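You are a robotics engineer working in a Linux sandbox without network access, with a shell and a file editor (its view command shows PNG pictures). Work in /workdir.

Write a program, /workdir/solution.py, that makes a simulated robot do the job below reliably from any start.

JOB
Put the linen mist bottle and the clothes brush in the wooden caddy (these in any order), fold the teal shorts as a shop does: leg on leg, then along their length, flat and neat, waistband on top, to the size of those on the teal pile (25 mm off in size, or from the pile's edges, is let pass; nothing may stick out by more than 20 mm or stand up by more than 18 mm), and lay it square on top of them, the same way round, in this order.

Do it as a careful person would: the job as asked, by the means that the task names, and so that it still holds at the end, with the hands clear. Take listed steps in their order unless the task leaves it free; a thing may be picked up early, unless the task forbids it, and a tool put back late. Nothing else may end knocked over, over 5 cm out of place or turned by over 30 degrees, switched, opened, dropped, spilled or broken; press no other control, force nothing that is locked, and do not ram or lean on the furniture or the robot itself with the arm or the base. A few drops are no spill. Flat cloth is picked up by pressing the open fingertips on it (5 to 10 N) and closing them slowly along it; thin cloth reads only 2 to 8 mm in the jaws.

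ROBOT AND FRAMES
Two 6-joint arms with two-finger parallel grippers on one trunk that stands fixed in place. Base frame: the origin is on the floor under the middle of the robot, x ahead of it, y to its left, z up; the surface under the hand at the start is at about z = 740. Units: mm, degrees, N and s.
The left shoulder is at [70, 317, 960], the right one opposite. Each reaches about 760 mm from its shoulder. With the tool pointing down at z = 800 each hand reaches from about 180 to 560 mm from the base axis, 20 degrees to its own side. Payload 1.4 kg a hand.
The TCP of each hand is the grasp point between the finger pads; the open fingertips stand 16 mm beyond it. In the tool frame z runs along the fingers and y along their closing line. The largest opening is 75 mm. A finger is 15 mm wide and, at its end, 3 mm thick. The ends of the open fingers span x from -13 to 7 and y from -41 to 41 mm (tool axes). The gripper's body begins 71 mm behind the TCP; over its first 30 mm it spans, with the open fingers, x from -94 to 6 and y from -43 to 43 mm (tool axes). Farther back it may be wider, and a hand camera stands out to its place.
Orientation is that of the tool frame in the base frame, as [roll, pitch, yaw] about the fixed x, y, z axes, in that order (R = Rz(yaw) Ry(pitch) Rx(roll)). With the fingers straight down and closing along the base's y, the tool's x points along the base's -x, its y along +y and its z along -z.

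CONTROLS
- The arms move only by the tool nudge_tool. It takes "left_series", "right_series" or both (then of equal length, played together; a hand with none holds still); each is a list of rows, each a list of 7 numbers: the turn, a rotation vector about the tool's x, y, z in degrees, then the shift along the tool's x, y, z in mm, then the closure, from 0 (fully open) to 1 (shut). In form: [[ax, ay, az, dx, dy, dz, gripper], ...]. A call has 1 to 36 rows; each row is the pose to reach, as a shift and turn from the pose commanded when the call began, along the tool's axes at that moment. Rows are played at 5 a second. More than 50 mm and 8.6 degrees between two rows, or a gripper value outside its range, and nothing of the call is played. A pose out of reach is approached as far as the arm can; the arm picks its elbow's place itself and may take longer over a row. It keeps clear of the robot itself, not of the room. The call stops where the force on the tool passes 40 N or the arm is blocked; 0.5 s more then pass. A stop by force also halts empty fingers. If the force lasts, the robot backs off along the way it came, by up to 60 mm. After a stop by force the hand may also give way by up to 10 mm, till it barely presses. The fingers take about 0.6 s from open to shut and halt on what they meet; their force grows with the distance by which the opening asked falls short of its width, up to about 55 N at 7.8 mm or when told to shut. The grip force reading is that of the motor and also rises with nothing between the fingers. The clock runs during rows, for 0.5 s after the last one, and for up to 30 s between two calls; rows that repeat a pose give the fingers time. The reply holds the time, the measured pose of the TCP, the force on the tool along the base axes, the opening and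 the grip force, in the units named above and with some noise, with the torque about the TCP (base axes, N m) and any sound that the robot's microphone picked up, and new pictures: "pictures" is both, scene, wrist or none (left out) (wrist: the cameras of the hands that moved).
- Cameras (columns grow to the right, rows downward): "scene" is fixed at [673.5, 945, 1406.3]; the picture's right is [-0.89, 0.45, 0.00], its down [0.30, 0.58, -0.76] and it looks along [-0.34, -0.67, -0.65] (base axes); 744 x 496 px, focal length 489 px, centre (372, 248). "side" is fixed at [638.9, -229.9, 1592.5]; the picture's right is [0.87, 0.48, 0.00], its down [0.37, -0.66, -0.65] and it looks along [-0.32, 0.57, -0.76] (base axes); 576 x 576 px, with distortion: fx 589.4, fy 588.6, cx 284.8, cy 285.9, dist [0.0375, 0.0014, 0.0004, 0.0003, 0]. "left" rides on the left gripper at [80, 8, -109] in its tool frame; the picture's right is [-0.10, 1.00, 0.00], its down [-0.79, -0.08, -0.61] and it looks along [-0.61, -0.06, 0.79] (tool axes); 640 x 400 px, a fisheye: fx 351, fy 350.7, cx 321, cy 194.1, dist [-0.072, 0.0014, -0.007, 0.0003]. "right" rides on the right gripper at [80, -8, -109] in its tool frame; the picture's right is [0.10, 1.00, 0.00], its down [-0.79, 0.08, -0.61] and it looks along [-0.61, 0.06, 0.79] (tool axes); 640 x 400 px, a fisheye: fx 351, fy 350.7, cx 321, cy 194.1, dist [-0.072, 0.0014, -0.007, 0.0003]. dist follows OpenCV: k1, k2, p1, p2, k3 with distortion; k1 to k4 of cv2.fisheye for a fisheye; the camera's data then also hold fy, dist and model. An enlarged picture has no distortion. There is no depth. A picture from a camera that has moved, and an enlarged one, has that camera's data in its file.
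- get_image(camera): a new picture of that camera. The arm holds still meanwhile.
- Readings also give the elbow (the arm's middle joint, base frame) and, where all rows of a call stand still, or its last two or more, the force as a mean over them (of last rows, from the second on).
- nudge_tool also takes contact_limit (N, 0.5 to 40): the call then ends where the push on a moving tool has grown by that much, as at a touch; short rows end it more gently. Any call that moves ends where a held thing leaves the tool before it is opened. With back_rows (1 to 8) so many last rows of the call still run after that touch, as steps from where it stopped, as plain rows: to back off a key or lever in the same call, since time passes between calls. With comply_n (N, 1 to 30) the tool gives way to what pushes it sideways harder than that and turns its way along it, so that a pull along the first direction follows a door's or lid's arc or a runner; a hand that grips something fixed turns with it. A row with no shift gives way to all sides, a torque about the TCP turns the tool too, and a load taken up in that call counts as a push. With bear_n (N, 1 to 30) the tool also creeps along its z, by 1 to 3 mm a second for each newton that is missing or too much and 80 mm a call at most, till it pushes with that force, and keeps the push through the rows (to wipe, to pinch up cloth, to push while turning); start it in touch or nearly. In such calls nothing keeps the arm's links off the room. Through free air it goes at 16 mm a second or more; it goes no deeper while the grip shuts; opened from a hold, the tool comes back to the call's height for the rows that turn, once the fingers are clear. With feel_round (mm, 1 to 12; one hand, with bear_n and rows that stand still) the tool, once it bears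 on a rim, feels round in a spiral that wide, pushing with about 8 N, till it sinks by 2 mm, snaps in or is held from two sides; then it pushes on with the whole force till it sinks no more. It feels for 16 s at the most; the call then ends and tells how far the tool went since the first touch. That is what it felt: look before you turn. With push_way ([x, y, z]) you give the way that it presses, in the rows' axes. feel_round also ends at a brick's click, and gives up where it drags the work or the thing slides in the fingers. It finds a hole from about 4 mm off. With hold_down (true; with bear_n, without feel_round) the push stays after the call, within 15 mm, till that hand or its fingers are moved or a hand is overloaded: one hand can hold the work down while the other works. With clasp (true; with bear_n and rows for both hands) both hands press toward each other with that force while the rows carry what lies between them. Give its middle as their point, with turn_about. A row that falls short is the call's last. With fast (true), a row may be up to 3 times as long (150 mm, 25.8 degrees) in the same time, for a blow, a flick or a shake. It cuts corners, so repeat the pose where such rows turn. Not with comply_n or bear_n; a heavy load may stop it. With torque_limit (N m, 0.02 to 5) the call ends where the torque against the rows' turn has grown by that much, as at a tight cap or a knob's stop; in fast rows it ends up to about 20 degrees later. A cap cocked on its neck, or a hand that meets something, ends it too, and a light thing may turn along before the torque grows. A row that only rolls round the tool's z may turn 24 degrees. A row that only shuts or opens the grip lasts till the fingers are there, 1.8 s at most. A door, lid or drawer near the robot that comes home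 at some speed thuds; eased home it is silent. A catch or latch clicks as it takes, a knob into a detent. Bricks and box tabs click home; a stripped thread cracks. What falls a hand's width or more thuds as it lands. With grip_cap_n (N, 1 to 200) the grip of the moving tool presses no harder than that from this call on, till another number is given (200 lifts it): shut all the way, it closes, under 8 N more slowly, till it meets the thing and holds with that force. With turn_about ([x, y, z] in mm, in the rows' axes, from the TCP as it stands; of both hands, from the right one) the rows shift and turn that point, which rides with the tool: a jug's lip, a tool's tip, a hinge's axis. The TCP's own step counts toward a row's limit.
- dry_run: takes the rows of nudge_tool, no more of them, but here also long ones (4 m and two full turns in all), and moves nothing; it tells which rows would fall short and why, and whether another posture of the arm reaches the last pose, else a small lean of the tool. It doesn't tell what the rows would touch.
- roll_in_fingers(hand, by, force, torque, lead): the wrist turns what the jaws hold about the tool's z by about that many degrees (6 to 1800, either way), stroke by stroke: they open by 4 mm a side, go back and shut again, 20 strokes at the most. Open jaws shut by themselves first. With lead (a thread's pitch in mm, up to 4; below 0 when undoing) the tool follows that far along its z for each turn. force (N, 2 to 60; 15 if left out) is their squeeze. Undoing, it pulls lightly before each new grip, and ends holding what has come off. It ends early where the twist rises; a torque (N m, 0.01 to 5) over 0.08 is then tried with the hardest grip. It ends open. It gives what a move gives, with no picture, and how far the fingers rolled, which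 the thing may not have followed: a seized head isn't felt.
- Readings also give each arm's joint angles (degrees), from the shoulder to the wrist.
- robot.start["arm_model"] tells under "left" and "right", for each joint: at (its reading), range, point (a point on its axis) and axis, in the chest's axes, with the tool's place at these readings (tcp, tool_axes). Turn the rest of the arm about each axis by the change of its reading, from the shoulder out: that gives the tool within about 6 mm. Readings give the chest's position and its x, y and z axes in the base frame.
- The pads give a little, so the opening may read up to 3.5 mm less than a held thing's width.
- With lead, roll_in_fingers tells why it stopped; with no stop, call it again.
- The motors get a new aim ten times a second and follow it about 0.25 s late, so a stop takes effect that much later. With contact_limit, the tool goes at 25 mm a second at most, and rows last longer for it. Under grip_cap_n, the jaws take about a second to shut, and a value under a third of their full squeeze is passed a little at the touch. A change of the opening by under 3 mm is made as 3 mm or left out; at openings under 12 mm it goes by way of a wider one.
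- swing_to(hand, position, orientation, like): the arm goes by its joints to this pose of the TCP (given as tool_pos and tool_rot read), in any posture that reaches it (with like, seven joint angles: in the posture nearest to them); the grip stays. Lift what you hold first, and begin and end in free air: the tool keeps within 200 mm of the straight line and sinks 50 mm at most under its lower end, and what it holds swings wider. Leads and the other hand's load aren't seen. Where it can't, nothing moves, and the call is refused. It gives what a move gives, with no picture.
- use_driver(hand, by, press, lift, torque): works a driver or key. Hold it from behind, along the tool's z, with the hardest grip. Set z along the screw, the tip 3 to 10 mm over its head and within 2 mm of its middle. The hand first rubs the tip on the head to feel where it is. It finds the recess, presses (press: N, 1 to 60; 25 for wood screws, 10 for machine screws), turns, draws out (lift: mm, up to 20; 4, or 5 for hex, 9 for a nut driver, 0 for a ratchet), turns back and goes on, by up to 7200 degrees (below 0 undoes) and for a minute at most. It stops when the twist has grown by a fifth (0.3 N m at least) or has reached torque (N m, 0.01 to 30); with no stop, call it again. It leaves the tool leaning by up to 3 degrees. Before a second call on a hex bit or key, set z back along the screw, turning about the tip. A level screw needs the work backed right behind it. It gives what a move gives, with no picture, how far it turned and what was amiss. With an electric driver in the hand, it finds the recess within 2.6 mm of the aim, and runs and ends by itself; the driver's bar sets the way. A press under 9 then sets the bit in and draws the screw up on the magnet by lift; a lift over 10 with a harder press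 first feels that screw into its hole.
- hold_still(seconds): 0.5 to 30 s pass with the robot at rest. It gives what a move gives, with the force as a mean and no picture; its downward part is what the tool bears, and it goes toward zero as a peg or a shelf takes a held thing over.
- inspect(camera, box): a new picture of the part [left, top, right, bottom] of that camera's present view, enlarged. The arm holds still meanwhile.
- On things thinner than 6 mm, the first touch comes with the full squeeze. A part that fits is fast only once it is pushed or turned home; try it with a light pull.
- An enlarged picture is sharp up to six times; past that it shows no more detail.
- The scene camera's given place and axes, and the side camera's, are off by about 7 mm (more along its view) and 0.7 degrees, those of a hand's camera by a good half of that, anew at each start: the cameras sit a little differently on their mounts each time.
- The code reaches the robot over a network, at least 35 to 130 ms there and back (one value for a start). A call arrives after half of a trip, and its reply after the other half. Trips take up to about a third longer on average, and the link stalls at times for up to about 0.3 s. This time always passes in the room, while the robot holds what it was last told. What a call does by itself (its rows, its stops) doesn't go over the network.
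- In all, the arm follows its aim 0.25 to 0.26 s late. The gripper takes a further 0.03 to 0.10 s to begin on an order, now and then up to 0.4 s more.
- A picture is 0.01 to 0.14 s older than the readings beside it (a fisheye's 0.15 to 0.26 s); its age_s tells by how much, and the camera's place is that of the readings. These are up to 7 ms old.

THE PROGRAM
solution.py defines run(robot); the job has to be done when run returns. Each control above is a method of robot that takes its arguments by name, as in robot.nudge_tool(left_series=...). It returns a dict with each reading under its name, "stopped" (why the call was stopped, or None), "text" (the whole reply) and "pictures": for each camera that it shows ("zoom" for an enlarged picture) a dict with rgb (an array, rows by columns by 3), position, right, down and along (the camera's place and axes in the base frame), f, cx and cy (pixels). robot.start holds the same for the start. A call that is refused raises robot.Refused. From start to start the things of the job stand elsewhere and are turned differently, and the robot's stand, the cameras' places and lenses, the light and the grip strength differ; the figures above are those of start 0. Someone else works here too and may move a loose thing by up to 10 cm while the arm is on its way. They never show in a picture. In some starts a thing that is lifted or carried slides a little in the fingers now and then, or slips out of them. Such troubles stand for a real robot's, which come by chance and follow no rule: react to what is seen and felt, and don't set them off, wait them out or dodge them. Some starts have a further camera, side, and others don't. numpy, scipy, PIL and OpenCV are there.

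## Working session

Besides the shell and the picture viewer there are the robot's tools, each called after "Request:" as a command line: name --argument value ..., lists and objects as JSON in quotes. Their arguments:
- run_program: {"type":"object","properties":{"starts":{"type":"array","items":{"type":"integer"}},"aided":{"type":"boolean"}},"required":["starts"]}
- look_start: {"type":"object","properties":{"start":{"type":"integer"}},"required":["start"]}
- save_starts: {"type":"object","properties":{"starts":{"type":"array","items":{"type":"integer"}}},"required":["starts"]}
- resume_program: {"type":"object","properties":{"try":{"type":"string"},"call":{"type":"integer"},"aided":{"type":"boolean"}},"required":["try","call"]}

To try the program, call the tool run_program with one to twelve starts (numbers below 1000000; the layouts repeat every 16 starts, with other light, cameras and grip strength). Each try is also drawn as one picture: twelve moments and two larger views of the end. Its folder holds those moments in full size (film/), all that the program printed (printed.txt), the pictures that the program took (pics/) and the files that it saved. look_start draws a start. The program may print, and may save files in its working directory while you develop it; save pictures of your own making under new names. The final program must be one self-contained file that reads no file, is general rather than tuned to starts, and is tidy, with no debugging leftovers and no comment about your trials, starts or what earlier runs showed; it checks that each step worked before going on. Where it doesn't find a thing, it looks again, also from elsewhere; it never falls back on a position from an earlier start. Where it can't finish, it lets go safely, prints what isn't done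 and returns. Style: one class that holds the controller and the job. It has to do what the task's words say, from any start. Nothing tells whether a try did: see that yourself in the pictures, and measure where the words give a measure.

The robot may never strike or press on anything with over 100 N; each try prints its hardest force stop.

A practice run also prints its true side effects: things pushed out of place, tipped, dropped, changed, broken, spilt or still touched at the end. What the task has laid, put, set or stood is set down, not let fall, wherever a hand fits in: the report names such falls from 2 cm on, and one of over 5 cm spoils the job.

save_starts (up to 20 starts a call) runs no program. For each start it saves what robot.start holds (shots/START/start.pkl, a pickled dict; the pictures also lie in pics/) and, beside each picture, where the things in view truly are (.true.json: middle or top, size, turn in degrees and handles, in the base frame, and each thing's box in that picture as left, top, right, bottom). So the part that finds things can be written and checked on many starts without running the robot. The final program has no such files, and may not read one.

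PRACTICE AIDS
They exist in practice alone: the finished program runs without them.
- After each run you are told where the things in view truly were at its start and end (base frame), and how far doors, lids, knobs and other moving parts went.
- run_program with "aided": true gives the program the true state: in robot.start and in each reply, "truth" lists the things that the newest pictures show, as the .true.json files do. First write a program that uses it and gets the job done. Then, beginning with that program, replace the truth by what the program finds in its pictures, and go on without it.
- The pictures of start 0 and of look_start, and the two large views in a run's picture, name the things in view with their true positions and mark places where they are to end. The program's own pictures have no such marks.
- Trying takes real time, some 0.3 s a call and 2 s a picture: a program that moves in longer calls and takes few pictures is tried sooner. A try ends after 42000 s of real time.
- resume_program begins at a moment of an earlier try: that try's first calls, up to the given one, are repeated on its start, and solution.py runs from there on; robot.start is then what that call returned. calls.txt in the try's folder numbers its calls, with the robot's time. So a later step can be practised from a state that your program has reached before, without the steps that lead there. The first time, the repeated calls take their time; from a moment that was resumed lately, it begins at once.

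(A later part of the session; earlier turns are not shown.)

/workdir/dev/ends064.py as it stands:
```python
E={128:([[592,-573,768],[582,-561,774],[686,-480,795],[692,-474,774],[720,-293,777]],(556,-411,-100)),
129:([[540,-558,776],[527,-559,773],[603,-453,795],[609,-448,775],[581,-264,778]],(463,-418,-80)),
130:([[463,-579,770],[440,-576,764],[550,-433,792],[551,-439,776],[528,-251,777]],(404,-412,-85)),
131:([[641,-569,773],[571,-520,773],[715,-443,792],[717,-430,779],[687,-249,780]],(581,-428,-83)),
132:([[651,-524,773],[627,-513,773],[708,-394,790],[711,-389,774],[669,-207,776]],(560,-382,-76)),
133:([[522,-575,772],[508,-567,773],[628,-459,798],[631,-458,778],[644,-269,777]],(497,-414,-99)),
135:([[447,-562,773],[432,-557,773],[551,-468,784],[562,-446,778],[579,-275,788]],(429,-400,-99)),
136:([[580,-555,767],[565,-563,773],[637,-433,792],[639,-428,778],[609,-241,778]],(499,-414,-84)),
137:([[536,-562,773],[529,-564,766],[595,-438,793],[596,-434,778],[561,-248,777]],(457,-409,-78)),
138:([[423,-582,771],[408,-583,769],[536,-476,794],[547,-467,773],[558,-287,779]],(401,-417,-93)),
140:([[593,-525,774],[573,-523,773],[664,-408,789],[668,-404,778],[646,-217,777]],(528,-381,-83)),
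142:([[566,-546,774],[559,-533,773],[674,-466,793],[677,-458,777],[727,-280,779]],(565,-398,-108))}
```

```bash
cd /workdir; cat > dev/ends065.py <<'E'
E={144:([[588,-570,772],[569,-565,774],[682,-463,792],[687,-456,777],[705,-269,779]],(556,-411,-100)),
145:([[530,-568,772],[519,-567,773],[604,-440,791],[608,-431,776],[572,-247,778]],(463,-418,-80)),
146:([[470,-565,770],[446,-574,767],[548,-420,801],[552,-421,778],[523,-234,777]],(404,-413,-85)),
147:([[659,-556,774],[640,-557,774],[720,-442,790],[712,-438,775],[690,-250,776]],(581,-428,-83)),
148:([[651,-515,773],[637,-522,773],[709,-389,791],[712,-379,774],[661,-201,777]],(560,-382,-76)),
150:([[590,-543,776],[586,-545,773],[679,-434,788],[680,-415,777],[661,-239,785]],(537,-400,-88)),
151:([[440,-569,774],[422,-562,768],[553,-469,791],[557,-467,777],[592,-279,777]],(429,-400,-99)),
153:([[548,-541,775],[542,-540,773],[592,-430,786],[594,-401,776],[555,-244,786]],(457,-409,-78)),
155:([[469,-597,773],[447,-598,769],[551,-484,789],[556,-487,777],[557,-296,778]],(428,-436,-91)),
157:([[583,-565,772],[569,-558,773],[661,-443,789],[667,-435,777],[647,-248,779]],(528,-407,-86)),
158:([[569,-548,780],[550,-547,774],[690,-474,789],[693,-468,774],[747,-289,778]],(564,-398,-108)),
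159:([[526,-542,774],[508,-538,774],[617,-426,795],[625,-427,777],[631,-241,776]],(479,-392,-93))}
E
cd dev; python3 - <<'E'
import numpy as np
from ends065 import E
from ends064 import E as E4
way=lambda a:np.array([np.cos(np.radians(a)),np.sin(np.radians(a)),0])
for EE in (E4,E):
  for s,(pts,(x,y,yaw)) in EE.items():
    h=yaw+90; c=np.array([x,y,0.])-139*way(h)+158.5*way(h+90)
    uv=[[round((q-c)@way(h)),round((q-c)@way(h+90))] for q in np.array(pts,float)]
    print(s,'hem',*uv[:2],'waist',*uv[2:4],'neck',uv[4])
  print()
E
```

```text
128 hem [203, -312] [191, -302] waist [279, -204] [284, -197] neck [280, -14]
129 hem [191, -310] [178, -308] waist [271, -217] [278, -213] neck [282, -27]
130 hem [183, -330] [161, -325] waist [283, -192] [283, -198] neck [277, -9]
131 hem [181, -306] [118, -249] waist [270, -190] [274, -177] neck [266, 6]
132 hem [193, -318] [172, -302] waist [280, -206] [284, -202] neck [287, -15]
133 hem [189, -314] [174, -308] waist [275, -182] [278, -181] neck [262, 8]
135 hem [182, -316] [167, -313] waist [270, -207] [278, -183] neck [268, -12]
136 hem [205, -307] [189, -314] waist [274, -192] [277, -187] neck [266, 2]
137 hem [184, -325] [177, -325] waist [268, -216] [270, -212] neck [274, -23]
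138 hem [170, -322] [155, -324] waist [277, -210] [287, -201] neck [289, -20]
140 hem [186, -309] [166, -305] waist [271, -202] [275, -198] neck [276, -10]
142 hem [186, -299] [175, -289] waist [264, -189] [264, -181] neck [257, 4]

144 hem [198, -310] [179, -308] waist [272, -188] [276, -180] neck [261, 7]
145 hem [179, -318] [168, -315] waist [274, -205] [280, -196] neck [276, -9]
146 hem [192, -316] [167, -323] waist [282, -178] [286, -179] neck [273, 9]
147 hem [201, -295] [182, -294] waist [275, -189] [268, -184] neck [269, 5]
148 hem [195, -310] [180, -313] waist [282, -201] [287, -192] neck [281, -7]
150 hem [187, -303] [183, -305] waist [280, -197] [281, -178] neck [269, -2]
151 hem [176, -324] [157, -320] waist [272, -207] [276, -205] neck [281, -13]
153 hem [201, -307] [195, -304] waist [267, -207] [275, -179] neck [269, -17]
155 hem [183, -319] [161, -320] waist [263, -204] [268, -207] neck [266, -16]
157 hem [183, -320] [169, -312] waist [269, -204] [276, -196] neck [269, -8]
158 hem [190, -300] [172, -305] waist [282, -192] [283, -185] neck [279, 2]
159 hem [194, -306] [176, -303] waist [279, -185] [287, -186] neck [283, 0]
```

View /workdir/runs/065_start153/film.png

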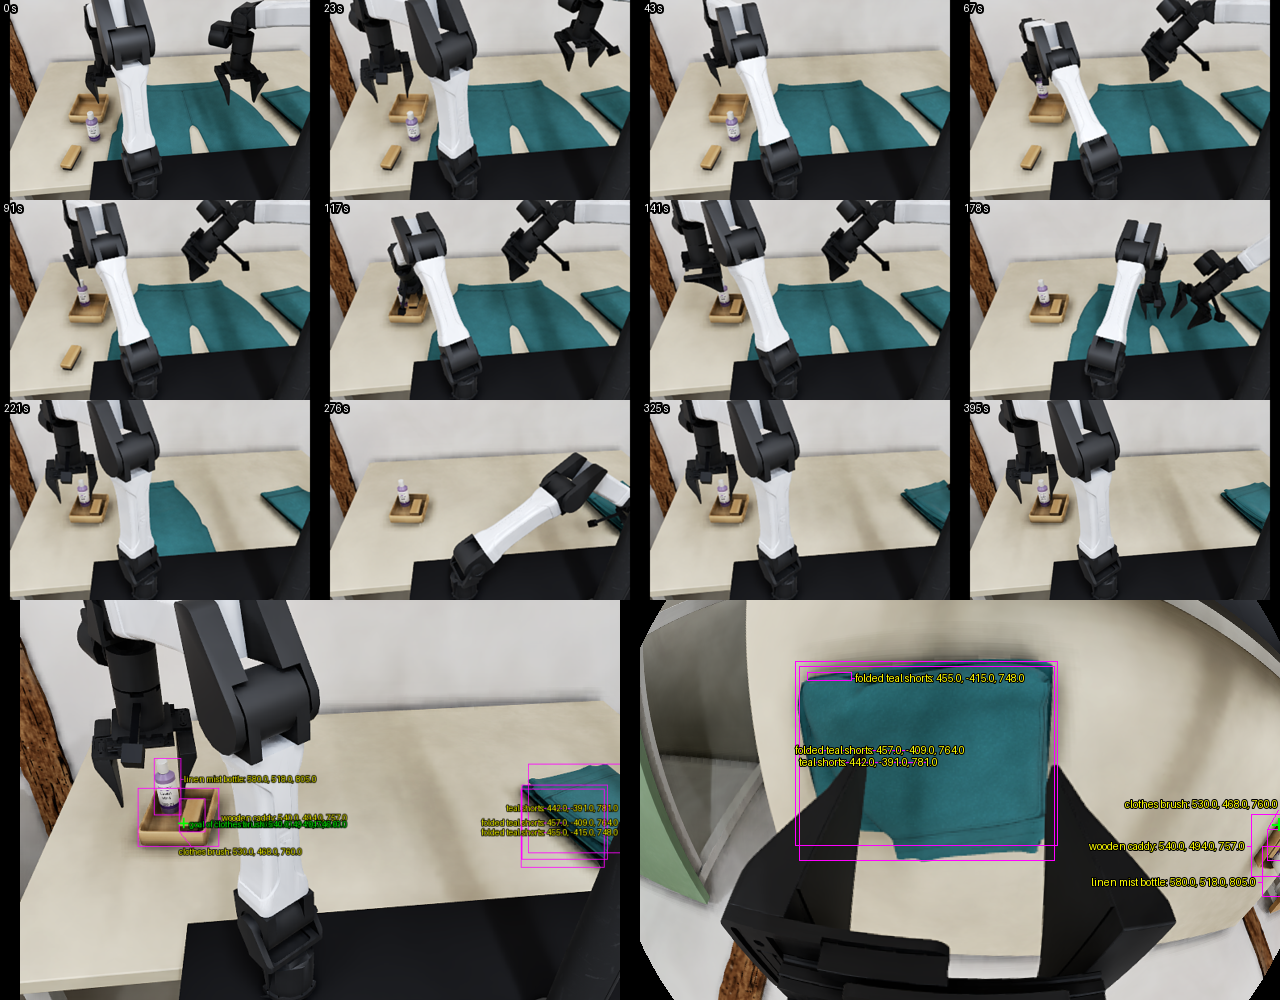

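```bash
cd /workdir; python3 - <<'E'
import cv2,numpy as np,glob
ims=[];ims2=[]
for d in sorted(glob.glob('runs/065_start*')):
    im=cv2.imread(d+'/film.png')
    a=im[600:1000,720:1140].copy(); cv2.putText(a,d[-3:],(5,390),0,1,(255,255,255),2); ims.append(a)
    b=im[600:1000,20:620].copy(); b=cv2.resize(b,(420,280)); cv2.putText(b,d[-3:],(5,270),0,1,(0,0,255),2); ims2.append(b)
cv2.imwrite('dev/m2.png',np.vstack([np.hstack(ims[i:i+4]) for i in (0,4,8)]))
cv2.imwrite('dev/m3.png',np.vstack([np.hstack(ims2[i:i+4]) for i in (0,4,8)]))
E
diff <(cut -c1-60 runs/065_start155/calls.txt | sed -n 1,5p) /dev/null | head
```

```text
1,5d0
< 1 1.6 s swing_to
< 2 2.7 s swing_to
< 3 3.8 s hold_still
< 4 3.9 s get_image
< 5 5.2 s swing_to
```

View /workdir/dev/m2.png

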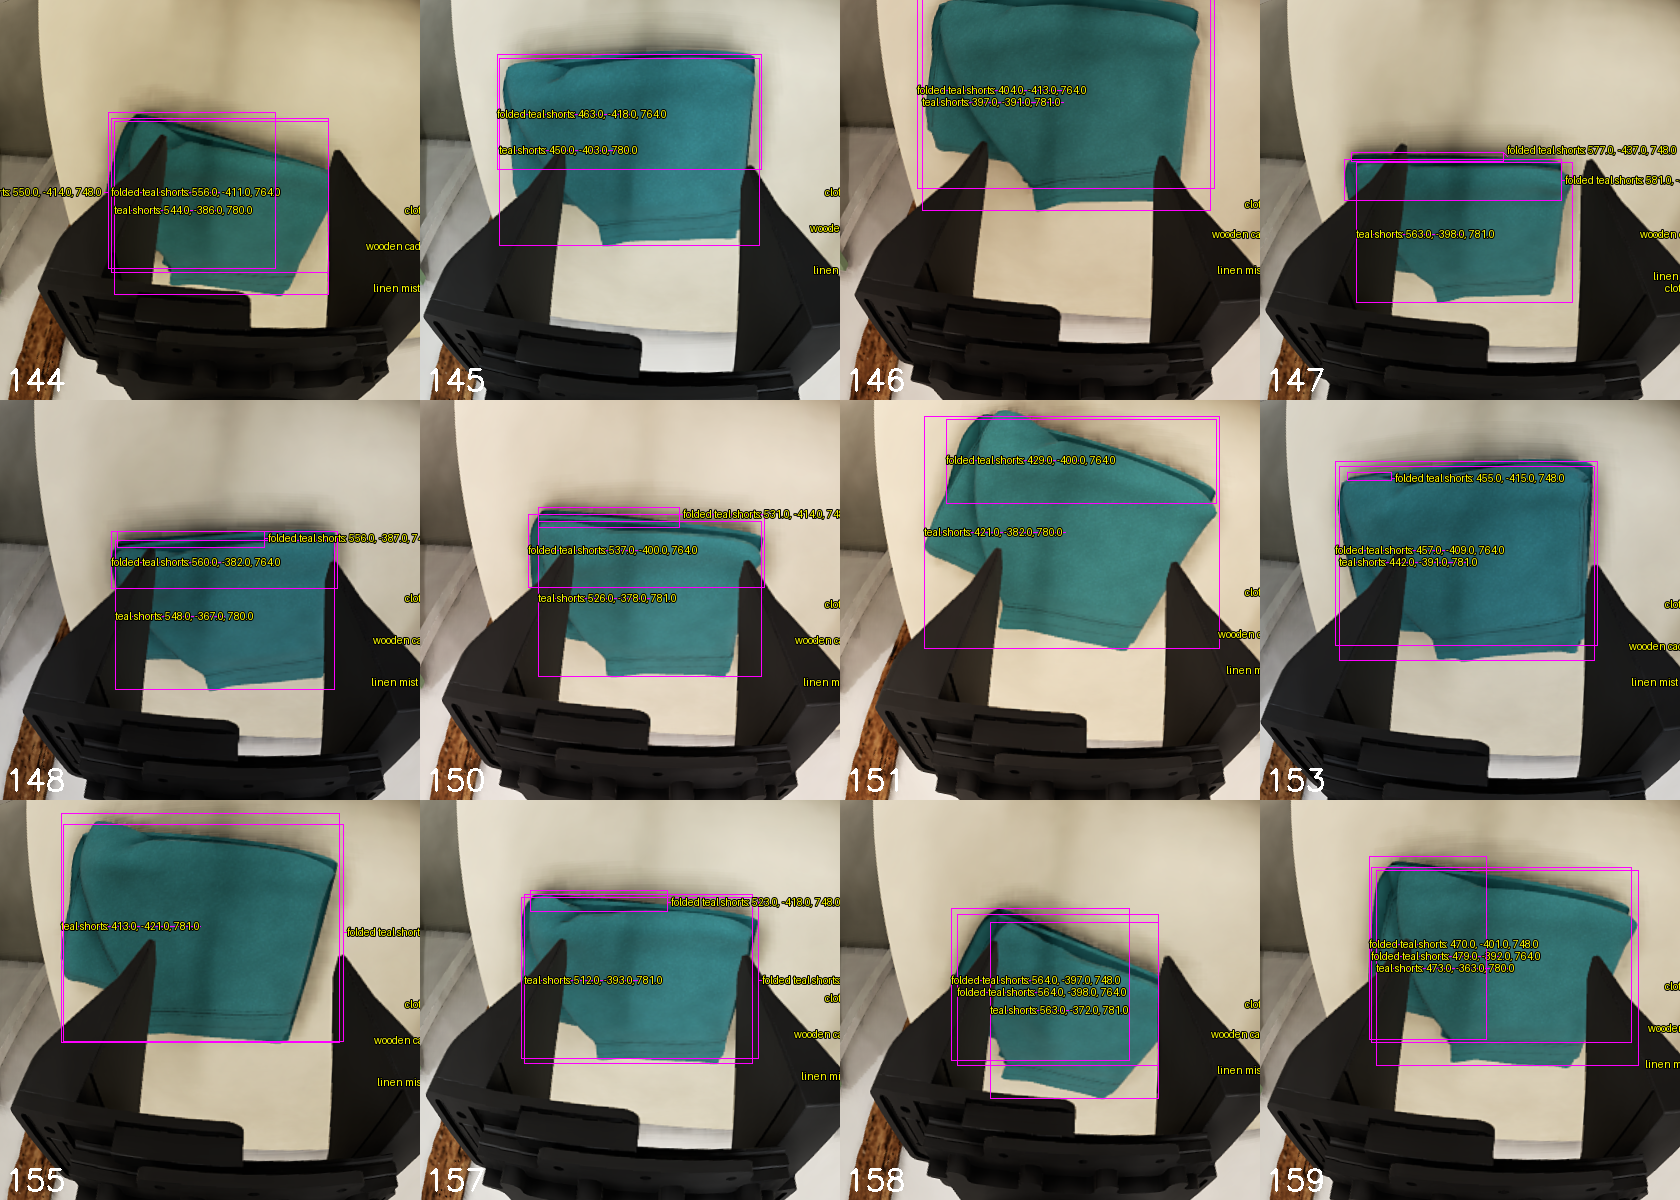

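```bash
cd /workdir; sed -n 1,420p solution.py
```

```text
"""Put the bottle and the brush in the caddy, fold the teal shorts and lay them on the teal pile.

Units are mm, degrees and N, in the base frame. A hand's pose is the place of its fingertips
and its tool axes, corrected by a calibration that the program makes from its own pictures.
"""
import itertools

import cv2
import numpy as np
from scipy import ndimage
from scipy.spatial import cKDTree
from scipy.spatial.transform import Rotation

LEFT, RIGHT = HANDS = ("left", "right")
UP = np.array([0.0, 0.0, 1.0])
TABLE = 740.0
CLOTH = TABLE + 4       # height of the edge of cloth that lies flat
TIP = 16.0              # from the grasp point to the fingertips
OPENING = 75.0
JOINTS = [0, 1, 3, 4, 5, 6]
CELL = 2.0              # the table top is mapped in cells of this size
GRID = np.moveaxis(np.mgrid[180:840:CELL, -700:700:CELL], 0, -1)

BOTTLE, SHOULDER = 40.0, 78.0       # the bottle's diameter and the height of its shoulder
BRUSH = (90.0, 36.0, 28.0)
CADDY = (150.0, 130.0, 35.0)
CADDY_WALL = 8.0
FOLDED = (278.0, 317.0)             # length and width of folded shorts
CROSS_FOLD = {LEFT: 255.0, RIGHT: 274.0}    # the hands take it this far below the waist's edge
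PLEAT = 6.8                         # the thickness of a pleat that holds both legs
ON_PILE = (33.0, 15.0, -2.3)        # the left hand ends this far ahead and right of the pile's corner, so turned
SIDESTEP = 55                       # it comes there from up to this far to the right
# Where folded shorts bulge: this far from the cross fold, and this far from the centre fold.
CREASES = ([(16, across) for across in range(265, 0, -40)] + [(52, across) for across in range(25, 260, 44)]
           + [(85, 253), (118, 245), (150, 233), (185, 215), (220, 195), (255, 187)]
           + [(along, 20) for along in range(250, 60, -40)])

# An arm's calibration: six joint offsets, the sag of shoulder, elbow and wrist per N m of
# weight, the turn and shift of the hand camera on its mount, and a shift of the whole arm.
USUAL = np.r_[np.zeros(6), 0.07, 0.0, 1.0, np.zeros(9)]
SPREAD = np.r_[0.7, 0.8, 1.4, 2.5, 1.8, 3.0, 0.05, 0.1, 0.3, [0.3] * 3, [4.0] * 3, [20.0] * 3]

# Where the hands look from: fingertips, yaw and forward swing.
REST = {LEFT: ((260, 470, 1000), 10, 0), RIGHT: ((290, -380, 1000), 0, 0)}
WATCH = ((390, 120, 980), 65, 38)       # from here the right hand keeps the caddy in sight
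SURVEY = {LEFT: [REST[LEFT], ((270, 230, 980), 0, 0), ((400, 230, 1000), 0, 15), ((420, 290, 960), -90, 0),
                 ((360, 20, 930), 60, 0), ((470, 120, 860), -60, 0)],
          RIGHT: [((420, -170, 960), 90, 0), ((370, -80, 1000), 10, 15), ((270, -30, 980), 0, 0),
                  ((450, 0, 860), -30, 0), ((330, 80, 900), 70, 0), WATCH]}
OVER_SHORTS = {LEFT: SURVEY[LEFT][1:3], RIGHT: SURVEY[RIGHT][:3]}
OVER_PILE = {RIGHT: [REST[RIGHT], ((450, -280, 960), -80, 0), ((400, -450, 960), 70, 0)]}
ALL_OVER = {LEFT: SURVEY[LEFT], RIGHT: SURVEY[RIGHT] + OVER_PILE[RIGHT] + [((330, -600, 1000), -20, 10)]}
OVER_THINGS = [REST[LEFT], ((400, 480, 960), 100, 0), ((380, 400, 980), 30, 0), ((270, 330, 1000), 30, 0),
               ((330, 600, 980), -40, 0)]


def way(azimuth):
    """The level unit vector at an azimuth."""
    return np.array([np.cos(np.radians(azimuth)), np.sin(np.radians(azimuth)), 0.0])


def azimuth(vector):
    return np.degrees(np.arctan2(vector[1], vector[0]))


def turn(vector):
    """The rotation matrix of a rotation vector."""
    return cv2.Rodrigues(np.radians(np.asarray(vector, float)))[0]


def turn_vector(matrix):
    return Rotation.from_matrix(matrix).as_rotvec(degrees=True)


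def pointing(yaw=0.0, ahead=0.0, aside=0.0):
    """Tool axes with the fingers down and the camera looking along yaw; the fingers then lean
    to their left by aside and are swung forward by ahead."""
    return turn(yaw * UP) @ turn([0, -ahead, 0]) @ turn([aside, 0, 0]) @ np.diag([-1.0, 1.0, -1.0])


def at_level(points, z):
    """The points, or the point, at the height z."""
    flat = np.asarray(points, float)[..., :2]
    return np.concatenate([flat, np.full_like(flat[..., :1], z)], -1)


def between(stations, step):
    """The stations after the first, each {hand: (tip, tool, grip)}, with as many more on the
    straight lines between them as keep every move within step and the turn that a row allows."""
    rows = []
    for last, new in zip(stations, stations[1:]):
        moves = {hand: (tip - last[hand][0], turn_vector(last[hand][1].T @ tool), grip - last[hand][2])
                 for hand, (tip, tool, grip) in new.items()}
        count = max(int(max(np.linalg.norm(shift) / step, np.linalg.norm(spin) / 8)) + 1
                    for shift, spin, _ in moves.values())
        rows += [{hand: (last[hand][0] + share * shift, last[hand][1] @ turn(share * spin),
                         last[hand][2] + share * closing) for hand, (shift, spin, closing) in moves.items()}
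                 for share in np.arange(1, count + 1) / count]
    return rows


def nearest_heading(heading, to, period):
    """Of the headings that differ from one by whole periods, the one nearest to another."""
    return to + (heading - to + period / 2) % period - period / 2


def largest(mask):
    """The largest connected part of a mask; all of it, if there is none."""
    labels = ndimage.label(mask)[0]
    return labels == np.bincount(labels.ravel(), labels.ravel() > 0).argmax()


def slopes_of(function, values):
    """A function's result and its slopes by each of the values."""
    result = function(values)
    return result, np.stack([(function(values + step) - result) / 0.05
                             for step in 0.05 * np.eye(len(values))], -1)


class Job:
    def __init__(self, robot):
        self.robot = robot
        self.reading = robot.start
        self.arms = {hand: self.read_model(robot.start, hand) for hand in HANDS}
        self.calibration = {hand: USUAL.copy() for hand in HANDS}
        self.goal = {hand: (*self.pose(hand), 0.0) for hand in HANDS}           # the true pose that is wanted
        self.ordered = {hand: (*self.read_pose(hand), 0.0) for hand in HANDS}   # the pose asked of the robot
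        self.caddy = self.watched = None    # its middle and heading; those as the right hand sees them
        self.bottle = None                  # where it stands in the caddy

    # ---- the arms' geometry ----

    @staticmethod
    def read_model(start, hand):
        model = start["arm_model"][hand]
        chest, axes = np.array(start["chest position"]), np.array(start["chest axes"])
        spin = np.array(model["axis"])[JOINTS] @ axes
        return {"at": np.array(model["at"])[JOINTS], "range": np.array(model["range"])[JOINTS],
                "points": np.array(model["point"])[JOINTS] @ axes + chest,
                "axes": spin / np.linalg.norm(spin, axis=1, keepdims=True),
                "tcp": np.array(model["tcp"]) @ axes + chest,
                "tool": Rotation.from_matrix((np.array(model["tool_axes"]) @ axes).T).as_matrix()}

    def forward(self, hand, joints):
        """Fingertips, tool axes, joint axes and joint points for these joint angles."""
        arm = self.arms[hand]
        frame, shift, axes, points = np.eye(3), np.zeros(3), [], []
        for axis, point, angle in zip(arm["axes"], arm["points"], joints - arm["at"]):
            axes.append(frame @ axis)
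            points.append(frame @ point + shift)
            step = turn(axis * angle)
            shift = frame @ (point - step @ point) + shift
            frame = frame @ step
        tool = frame @ arm["tool"]
        return frame @ arm["tcp"] + shift + TIP * tool[:, 2], tool, np.array(axes), np.array(points)

    def solve(self, hand, tip, tool, elbow):
        """Joint angles that put the fingertips at tip, with the axes as near to tool as the
        joints allow and the elbow bent by at least that much; and by how far they miss."""
        arm = self.arms[hand]
        low, high = arm["range"][:, 0] + 7, arm["range"][:, 1] - 7
        low[2] = elbow
        joints = np.array([azimuth(tip - arm["points"][0]) * arm["axes"][0, 2], 50, 70, 50, 90, 0])
        lever, aim = 120.0, np.array(tip, float)
        for count in range(60):
            now, axes, spins, points = self.forward(hand, joints)
            settled = count >= 12
            aim += 0.7 * settled * (tip - now)
            error = np.r_[aim - now, lever * cv2.Rodrigues(tool @ axes.T)[0].ravel()]
            slope = np.vstack([np.cross(spins, now - points).T, lever * spins.T])
            damping = (0.3 if settled else 0.05) * lever ** 2 * np.eye(6)
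            free = np.ones(6, bool)
            for _ in range(3):
                part = slope * free
                step = np.degrees(np.linalg.solve(part.T @ part + damping, part.T @ error))
                free &= ~((joints <= low) & (step < 0) | (joints >= high) & (step > 0))
            if np.abs(step).max() < 0.02 and np.linalg.norm(tip - now) < 0.2:
                break
            joints = np.clip(joints + step * min(1, 25 / (np.abs(step).max() + 1e-9)), low, high)
        return joints, np.linalg.norm(tip - self.forward(hand, joints)[0])

    def posture(self, hand, tip, tool):
        """As solve; the arm is stretched out only where it has to be."""
        joints, miss = self.solve(hand, tip, tool, 36)
        if miss > 1 or self.forward(hand, joints)[1][2, 2] > -0.45:
            joints, miss = self.solve(hand, tip, tool, 22)
        return joints, miss

    def corrected(self, hand, joints, tip, tool, calibration, sense=1):
        """The true pose for a pose as read; with sense -1 the other way round."""
        tip0, tool0, axes, points = self.forward(hand, joints)
        torque = np.zeros(6)
        for middle, mass, borne in (((points[1] + points[2]) / 2, 1.5, 2),
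                                    ((points[2] + points[3]) / 2, 1.2, 3),
                                    ((points[4] + tip0) / 2, 1.3, 6)):
            torque[:borne] += (axes * np.cross(middle - points, -9.81e-3 * mass * UP)).sum(1)[:borne]
        slack = calibration[:6] + np.r_[0, calibration[6:9], calibration[8], 0] * torque
        tip1, tool1 = self.forward(hand, joints + sense * slack)[:2]
        return tip + tip1 - tip0 + sense * calibration[15:], tool1 @ tool0.T @ tool

    def read_joints(self, hand):
        return np.array(self.reading[hand + "_joint angles"])[JOINTS]

    def read_pose(self, hand):
        tool = Rotation.from_euler("xyz", self.reading[hand + "_tool_rot"], degrees=True).as_matrix()
        return np.array(self.reading[hand + "_tool_pos"]) + TIP * tool[:, 2], tool

    def pose(self, hand):
        return self.corrected(hand, self.read_joints(hand), *self.read_pose(hand),
                              self.calibration[hand])

    # ---- moving ----

    def gap(self, hand):
        return self.reading[hand + "_finger_gap"]

    def joints_for(self, hand, tip, tool):
        """The joint readings at which the fingertips truly are at tip, with axes near to tool."""
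        joints = self.posture(hand, tip, tool)[0]
        return self.posture(hand, *self.corrected(hand, joints, tip, tool, self.calibration[hand], -1))[0]

    def follow(self, stations, speed=200, **options):
        """Move on straight lines through stations, each {hand: (tip, tool, grip)}.
        Tells whether the hands got to the last one."""
        rows = [{hand: (*self.forward(hand, self.joints_for(hand, tip, tool))[:2], grip)
                 for hand, (tip, tool, grip) in station.items()}
                for station in between([self.goal, *stations], speed / 5)]
        rows = between([self.ordered, *rows], 145 if options.get("fast") else 47)
        for chunk in (rows[first:first + 36] for first in range(0, len(rows), 36)):
            series = {hand + "_series": [self.row(hand, *row[hand]) for row in chunk] for hand in chunk[0]}
            self.reading = self.robot.nudge_tool(**series, **options)
            self.ordered.update(chunk[-1])
            short = max(np.linalg.norm(self.read_pose(hand)[0] - tip) for hand, (tip, _, _) in chunk[-1].items())
            if self.reading["stopped"] or short > 12 and any("out of reach" in key for key in self.reading):
                self.halted({hand: grip for hand, (_, _, grip) in chunk[-1].items()})
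                return False
        self.goal.update(stations[-1])
        return True

    def halted(self, grips):
        """Go on from where the hands with these grips have stopped. Some stops reset both arms' aims."""
        if "now the measured one" in (self.reading["stopped"] or ""):
            grips = {hand: grips.get(hand, self.goal[hand][2]) for hand in HANDS}
        for hand, grip in grips.items():
            self.goal[hand], self.ordered[hand] = (*self.pose(hand), grip), (*self.read_pose(hand), grip)

    def row(self, hand, tip, tool, grip):
        """A pose as a row of nudge_tool."""
        last_tip, last_tool, _ = self.ordered[hand]
        shift = tip - last_tip - TIP * (tool - last_tool)[:, 2]
        return np.r_[turn_vector(last_tool.T @ tool), last_tool.T @ shift, np.clip(grip, 0, 1)].tolist()

    def passable(self, hand, tips, tool):
        """Tells whether an arm gets to these places without meeting the robot."""
        rows = [self.row(hand, *self.forward(hand, self.joints_for(hand, tip, tool))[:2], 0) for tip in tips]
        return "would meet" not in self.robot.dry_run(**{hand + "_series": rows})["text"]

    def move(self, hand, tip=None, tool=None, grip=None, **options):
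        """Move one hand; what is left out stays as it is."""
        station = (old if new is None else new for old, new in zip(self.goal[hand], (tip, tool, grip)))
        return self.follow([{hand: tuple(station)}], **options)

    def swing(self, hand, tip, tool):
        """Take a hand through free air by its joints, or else on a straight line."""
        tip, grip = np.array(tip, float), self.goal[hand][2]
        joints = self.joints_for(hand, tip, tool)
        read_tip, read_tool = self.forward(hand, joints)[:2]
        try:
            self.reading = self.robot.swing_to(
                hand=hand, position=(read_tip - TIP * read_tool[:, 2]).tolist(), like=np.insert(joints, 2, 0).tolist(),
                orientation=Rotation.from_matrix(read_tool).as_euler("xyz", degrees=True).tolist())
        except self.robot.Refused:
            return self.move(hand, tip, tool)
        if self.reading["stopped"]:
            self.halted({hand: grip})
            return False
        self.goal[hand], self.ordered[hand] = (tip, tool, grip), (read_tip, read_tool, grip)
        return True

    def rest(self, hand):
        tip, yaw, ahead = REST[hand]
        if np.linalg.norm(self.goal[hand][0] - tip) > 1:
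            self.swing(hand, tip, pointing(yaw, ahead))

    def reckon(self, hand, shift):
        """Take note that the robot has shifted a hand's aim by itself."""
        for poses in (self.goal, self.ordered):
            poses[hand] = (poses[hand][0] + shift, *poses[hand][1:])

    def catch_up(self):
        """In free air the hands come to rest near their aims; this tells where those really are."""
        for hand in HANDS:
            off = self.read_pose(hand)[0] - self.ordered[hand][0]
            if np.linalg.norm(off) > 3.5:
                self.reckon(hand, off)

    def press(self, hand, force):
        """Bear straight down with the fingertips."""
        down = -self.ordered[hand][1].T @ UP
        done = self.follow([{hand: self.goal[hand]}] * 9, bear_n=force, push_way=down.tolist())
        if done:
            self.reckon(hand, UP * (self.read_pose(hand)[0][2] - self.ordered[hand][0][2] - 3))

    def pinch(self, hand, force=8):
        """Press the open fingertips on cloth and close them slowly along it."""
        self.press(hand, force)
        tip, tool, _ = self.goal[hand]
        along = np.cross(tool[:, 1], UP)
        for _ in range(3):
            now = 1 - self.gap(hand) / OPENING
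            grips = np.linspace(now, 0.84, int(max(0.84 - now, 0) * OPENING / 6) + 2)[1:]
            # Rows that only close wait for the fingers, so each of them also moves the hand a little.
            closing = [{hand: (tip + count % 2 * along, tool, grip)} for count, grip in enumerate(grips)]
            if now > 0.79 or self.follow(closing):
                break
        self.move(hand, grip=1)

    # ---- the hand cameras ----

    def view(self, hand):
        """A new picture of a hand's camera, taken at rest, with the readings that place it."""
        self.reading = self.robot.hold_still(seconds=0.6)
        view = dict(self.robot.get_image(camera=hand)["pictures"][hand])
        view.update(hand=hand, joints=self.read_joints(hand), read=self.read_pose(hand))
        return view

    def look(self, hand, tip, yaw, ahead):
        """A view from a lookout."""
        if np.linalg.norm(self.goal[hand][0] - tip) > 1:
            self.swing(hand, tip, pointing(yaw, ahead))
        return self.view(hand)

    def look_round(self, lookouts):
        """Views from the lookouts of one hand after the other, while the other hand rests."""
        views = []
        for hand, places in lookouts.items():
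            self.rest(RIGHT if hand == LEFT else LEFT)
            views += [self.look(hand, *place) for place in places]
        return views

    def camera(self, view, calibration=None):
        """The true place of a view's camera and its axes (right, down, along) as columns."""
        if calibration is None:
            calibration = self.calibration[view["hand"]]
        tip0, tool0 = view["read"]
        tip, tool = self.corrected(view["hand"], view["joints"], tip0, tool0, calibration)
        place = tip + tool @ (tool0.T @ (view["position"] - tip0) + calibration[12:15])
        axes = np.column_stack([view["right"], view["down"], view["along"]])
        return place, tool @ turn(calibration[9:12]) @ tool0.T @ axes

    @staticmethod
    def stretch(view, angle):
        """The fisheye's radius in the picture over the angle from its axis."""
        return np.polyval([*view["dist"][::-1], 1], angle ** 2)

    def rays(self, view, pixels):
        """Directions of pixels (column, row) in the camera's axes."""
        flat = (pixels + 0.5 - [view["cx"], view["cy"]]) / [view["f"], view["fy"]]
        angle = radius = np.maximum(np.linalg.norm(flat, axis=1), 1e-9)
        for _ in range(8):
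            angle = radius / self.stretch(view, angle)
        return np.column_stack([flat * (np.sin(angle) / radius)[:, None], np.cos(angle)])

    def project(self, view, points, calibration=None):
        """Pixels of points; those far outside the picture are put at (-1000, -1000)."""
        place, axes = self.camera(view, calibration)
        local = (points - place) @ axes
        radius = np.maximum(np.hypot(local[..., 0], local[..., 1]), 1e-9)
        angle = np.arctan2(radius, local[..., 2])
        flat = local[..., :2] * (angle * self.stretch(view, angle) / radius)[..., None]
        pixels = flat * [view["f"], view["fy"]] + [view["cx"] - 0.5, view["cy"] - 0.5]
        return np.where(angle[..., None] < 1.0, pixels, -1000).astype(np.float32)

    @staticmethod
    def onto(place, rays, z):
        """Where rays from a place meet the level z."""
        return place + rays * ((z - place[2]) / np.minimum(rays[:, 2], -1e-3))[:, None]

    def colours(self, view):
        """The smoothed picture, and masks of teal cloth, wood, the bottle's shoulder and what may hide them."""
        if "colours" not in view:
            rgb = cv2.GaussianBlur(view["rgb"].astype(np.float32), (0, 0), 0.8)
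            red, green, blue = np.moveaxis(rgb, -1, 0)
            teal = ndimage.binary_opening((np.minimum(green, 1.2 * blue) - red) / (green + red + 20) > 0.15)
            dark = ~teal & (rgb.max(-1) < 85)
            pixels = self.project(view, at_level(GRID[20:-20:8, 20:-20:8], TABLE))
            bare = cv2.remap((~teal & ~dark).astype(np.uint8), pixels, None, cv2.INTER_NEAREST) > 0
            table = np.median(cv2.remap(rgb, pixels, None, cv2.INTER_NEAREST)[bare], 0) if bare.any() else 200
            red, green, blue = np.moveaxis(np.log((rgb + 5) / (table + 5)), -1, 0)
            wood = ndimage.binary_opening((red - blue > 0.3) & (rgb[..., 0] > 50))
            purple = ndimage.binary_opening((blue - green > 0.18) & (red - green > 0.03) & (blue > red)
                                            & (rgb[..., 2] > 60))
            bottle = np.zeros(purple.shape, np.uint8)
            if purple.any():
                cv2.fillConvexPoly(bottle, cv2.convexHull(cv2.findNonZero(largest(purple).astype(np.uint8))), 1)
            white = ~teal & (blue - red > 0.1)
            hidden = ndimage.binary_dilation(ndimage.binary_opening(dark & ~wood & (bottle == 0), iterations=3),
                                             iterations=3)
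            view["colours"] = {"rgb": rgb, "teal": (teal, hidden | white | (bottle > 0)),
                               "wood": (wood, hidden | white | (bottle > 0)), "bottle": (bottle > 0, hidden)}
        return view["colours"]

    def outline(self, view):
        """Rays to points where teal cloth meets the bright table, and to points just beside
        them along that edge."""
        rgb, teal = self.colours(view)["rgb"], self.colours(view)["teal"][0]
        contours = cv2.findContours(teal.astype(np.uint8), cv2.RETR_LIST, cv2.CHAIN_APPROX_NONE)[0]
        pixels, tangents = [np.empty((0, 2))], [np.empty((0, 2))]
        for contour in (c[:, 0].astype(float) for c in contours if len(c) > 60):
            smooth = ndimage.gaussian_filter1d(contour, 3, axis=0, mode="wrap")
            along = np.roll(smooth, -1, 0) - np.roll(smooth, 1, 0)
            pixels.append(contour[::3])
            tangents.append((along / (np.linalg.norm(along, axis=1, keepdims=True) + 1e-9))[::3])
        pixels, tangents = np.vstack(pixels), np.vstack(tangents)
        normals = tangents[:, ::-1] * [-1, 1]
        steps = np.arange(-3, 4.1, 0.5)
        across = pixels[:, None] + steps[:, None] * normals[:, None]
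        red = ndimage.map_coordinates(rgb[..., 0], [across[..., 1], across[..., 0]], order=1, cval=np.nan)
        rise = red[:, -1] - red[:, 0]
        good = rise > 50
```

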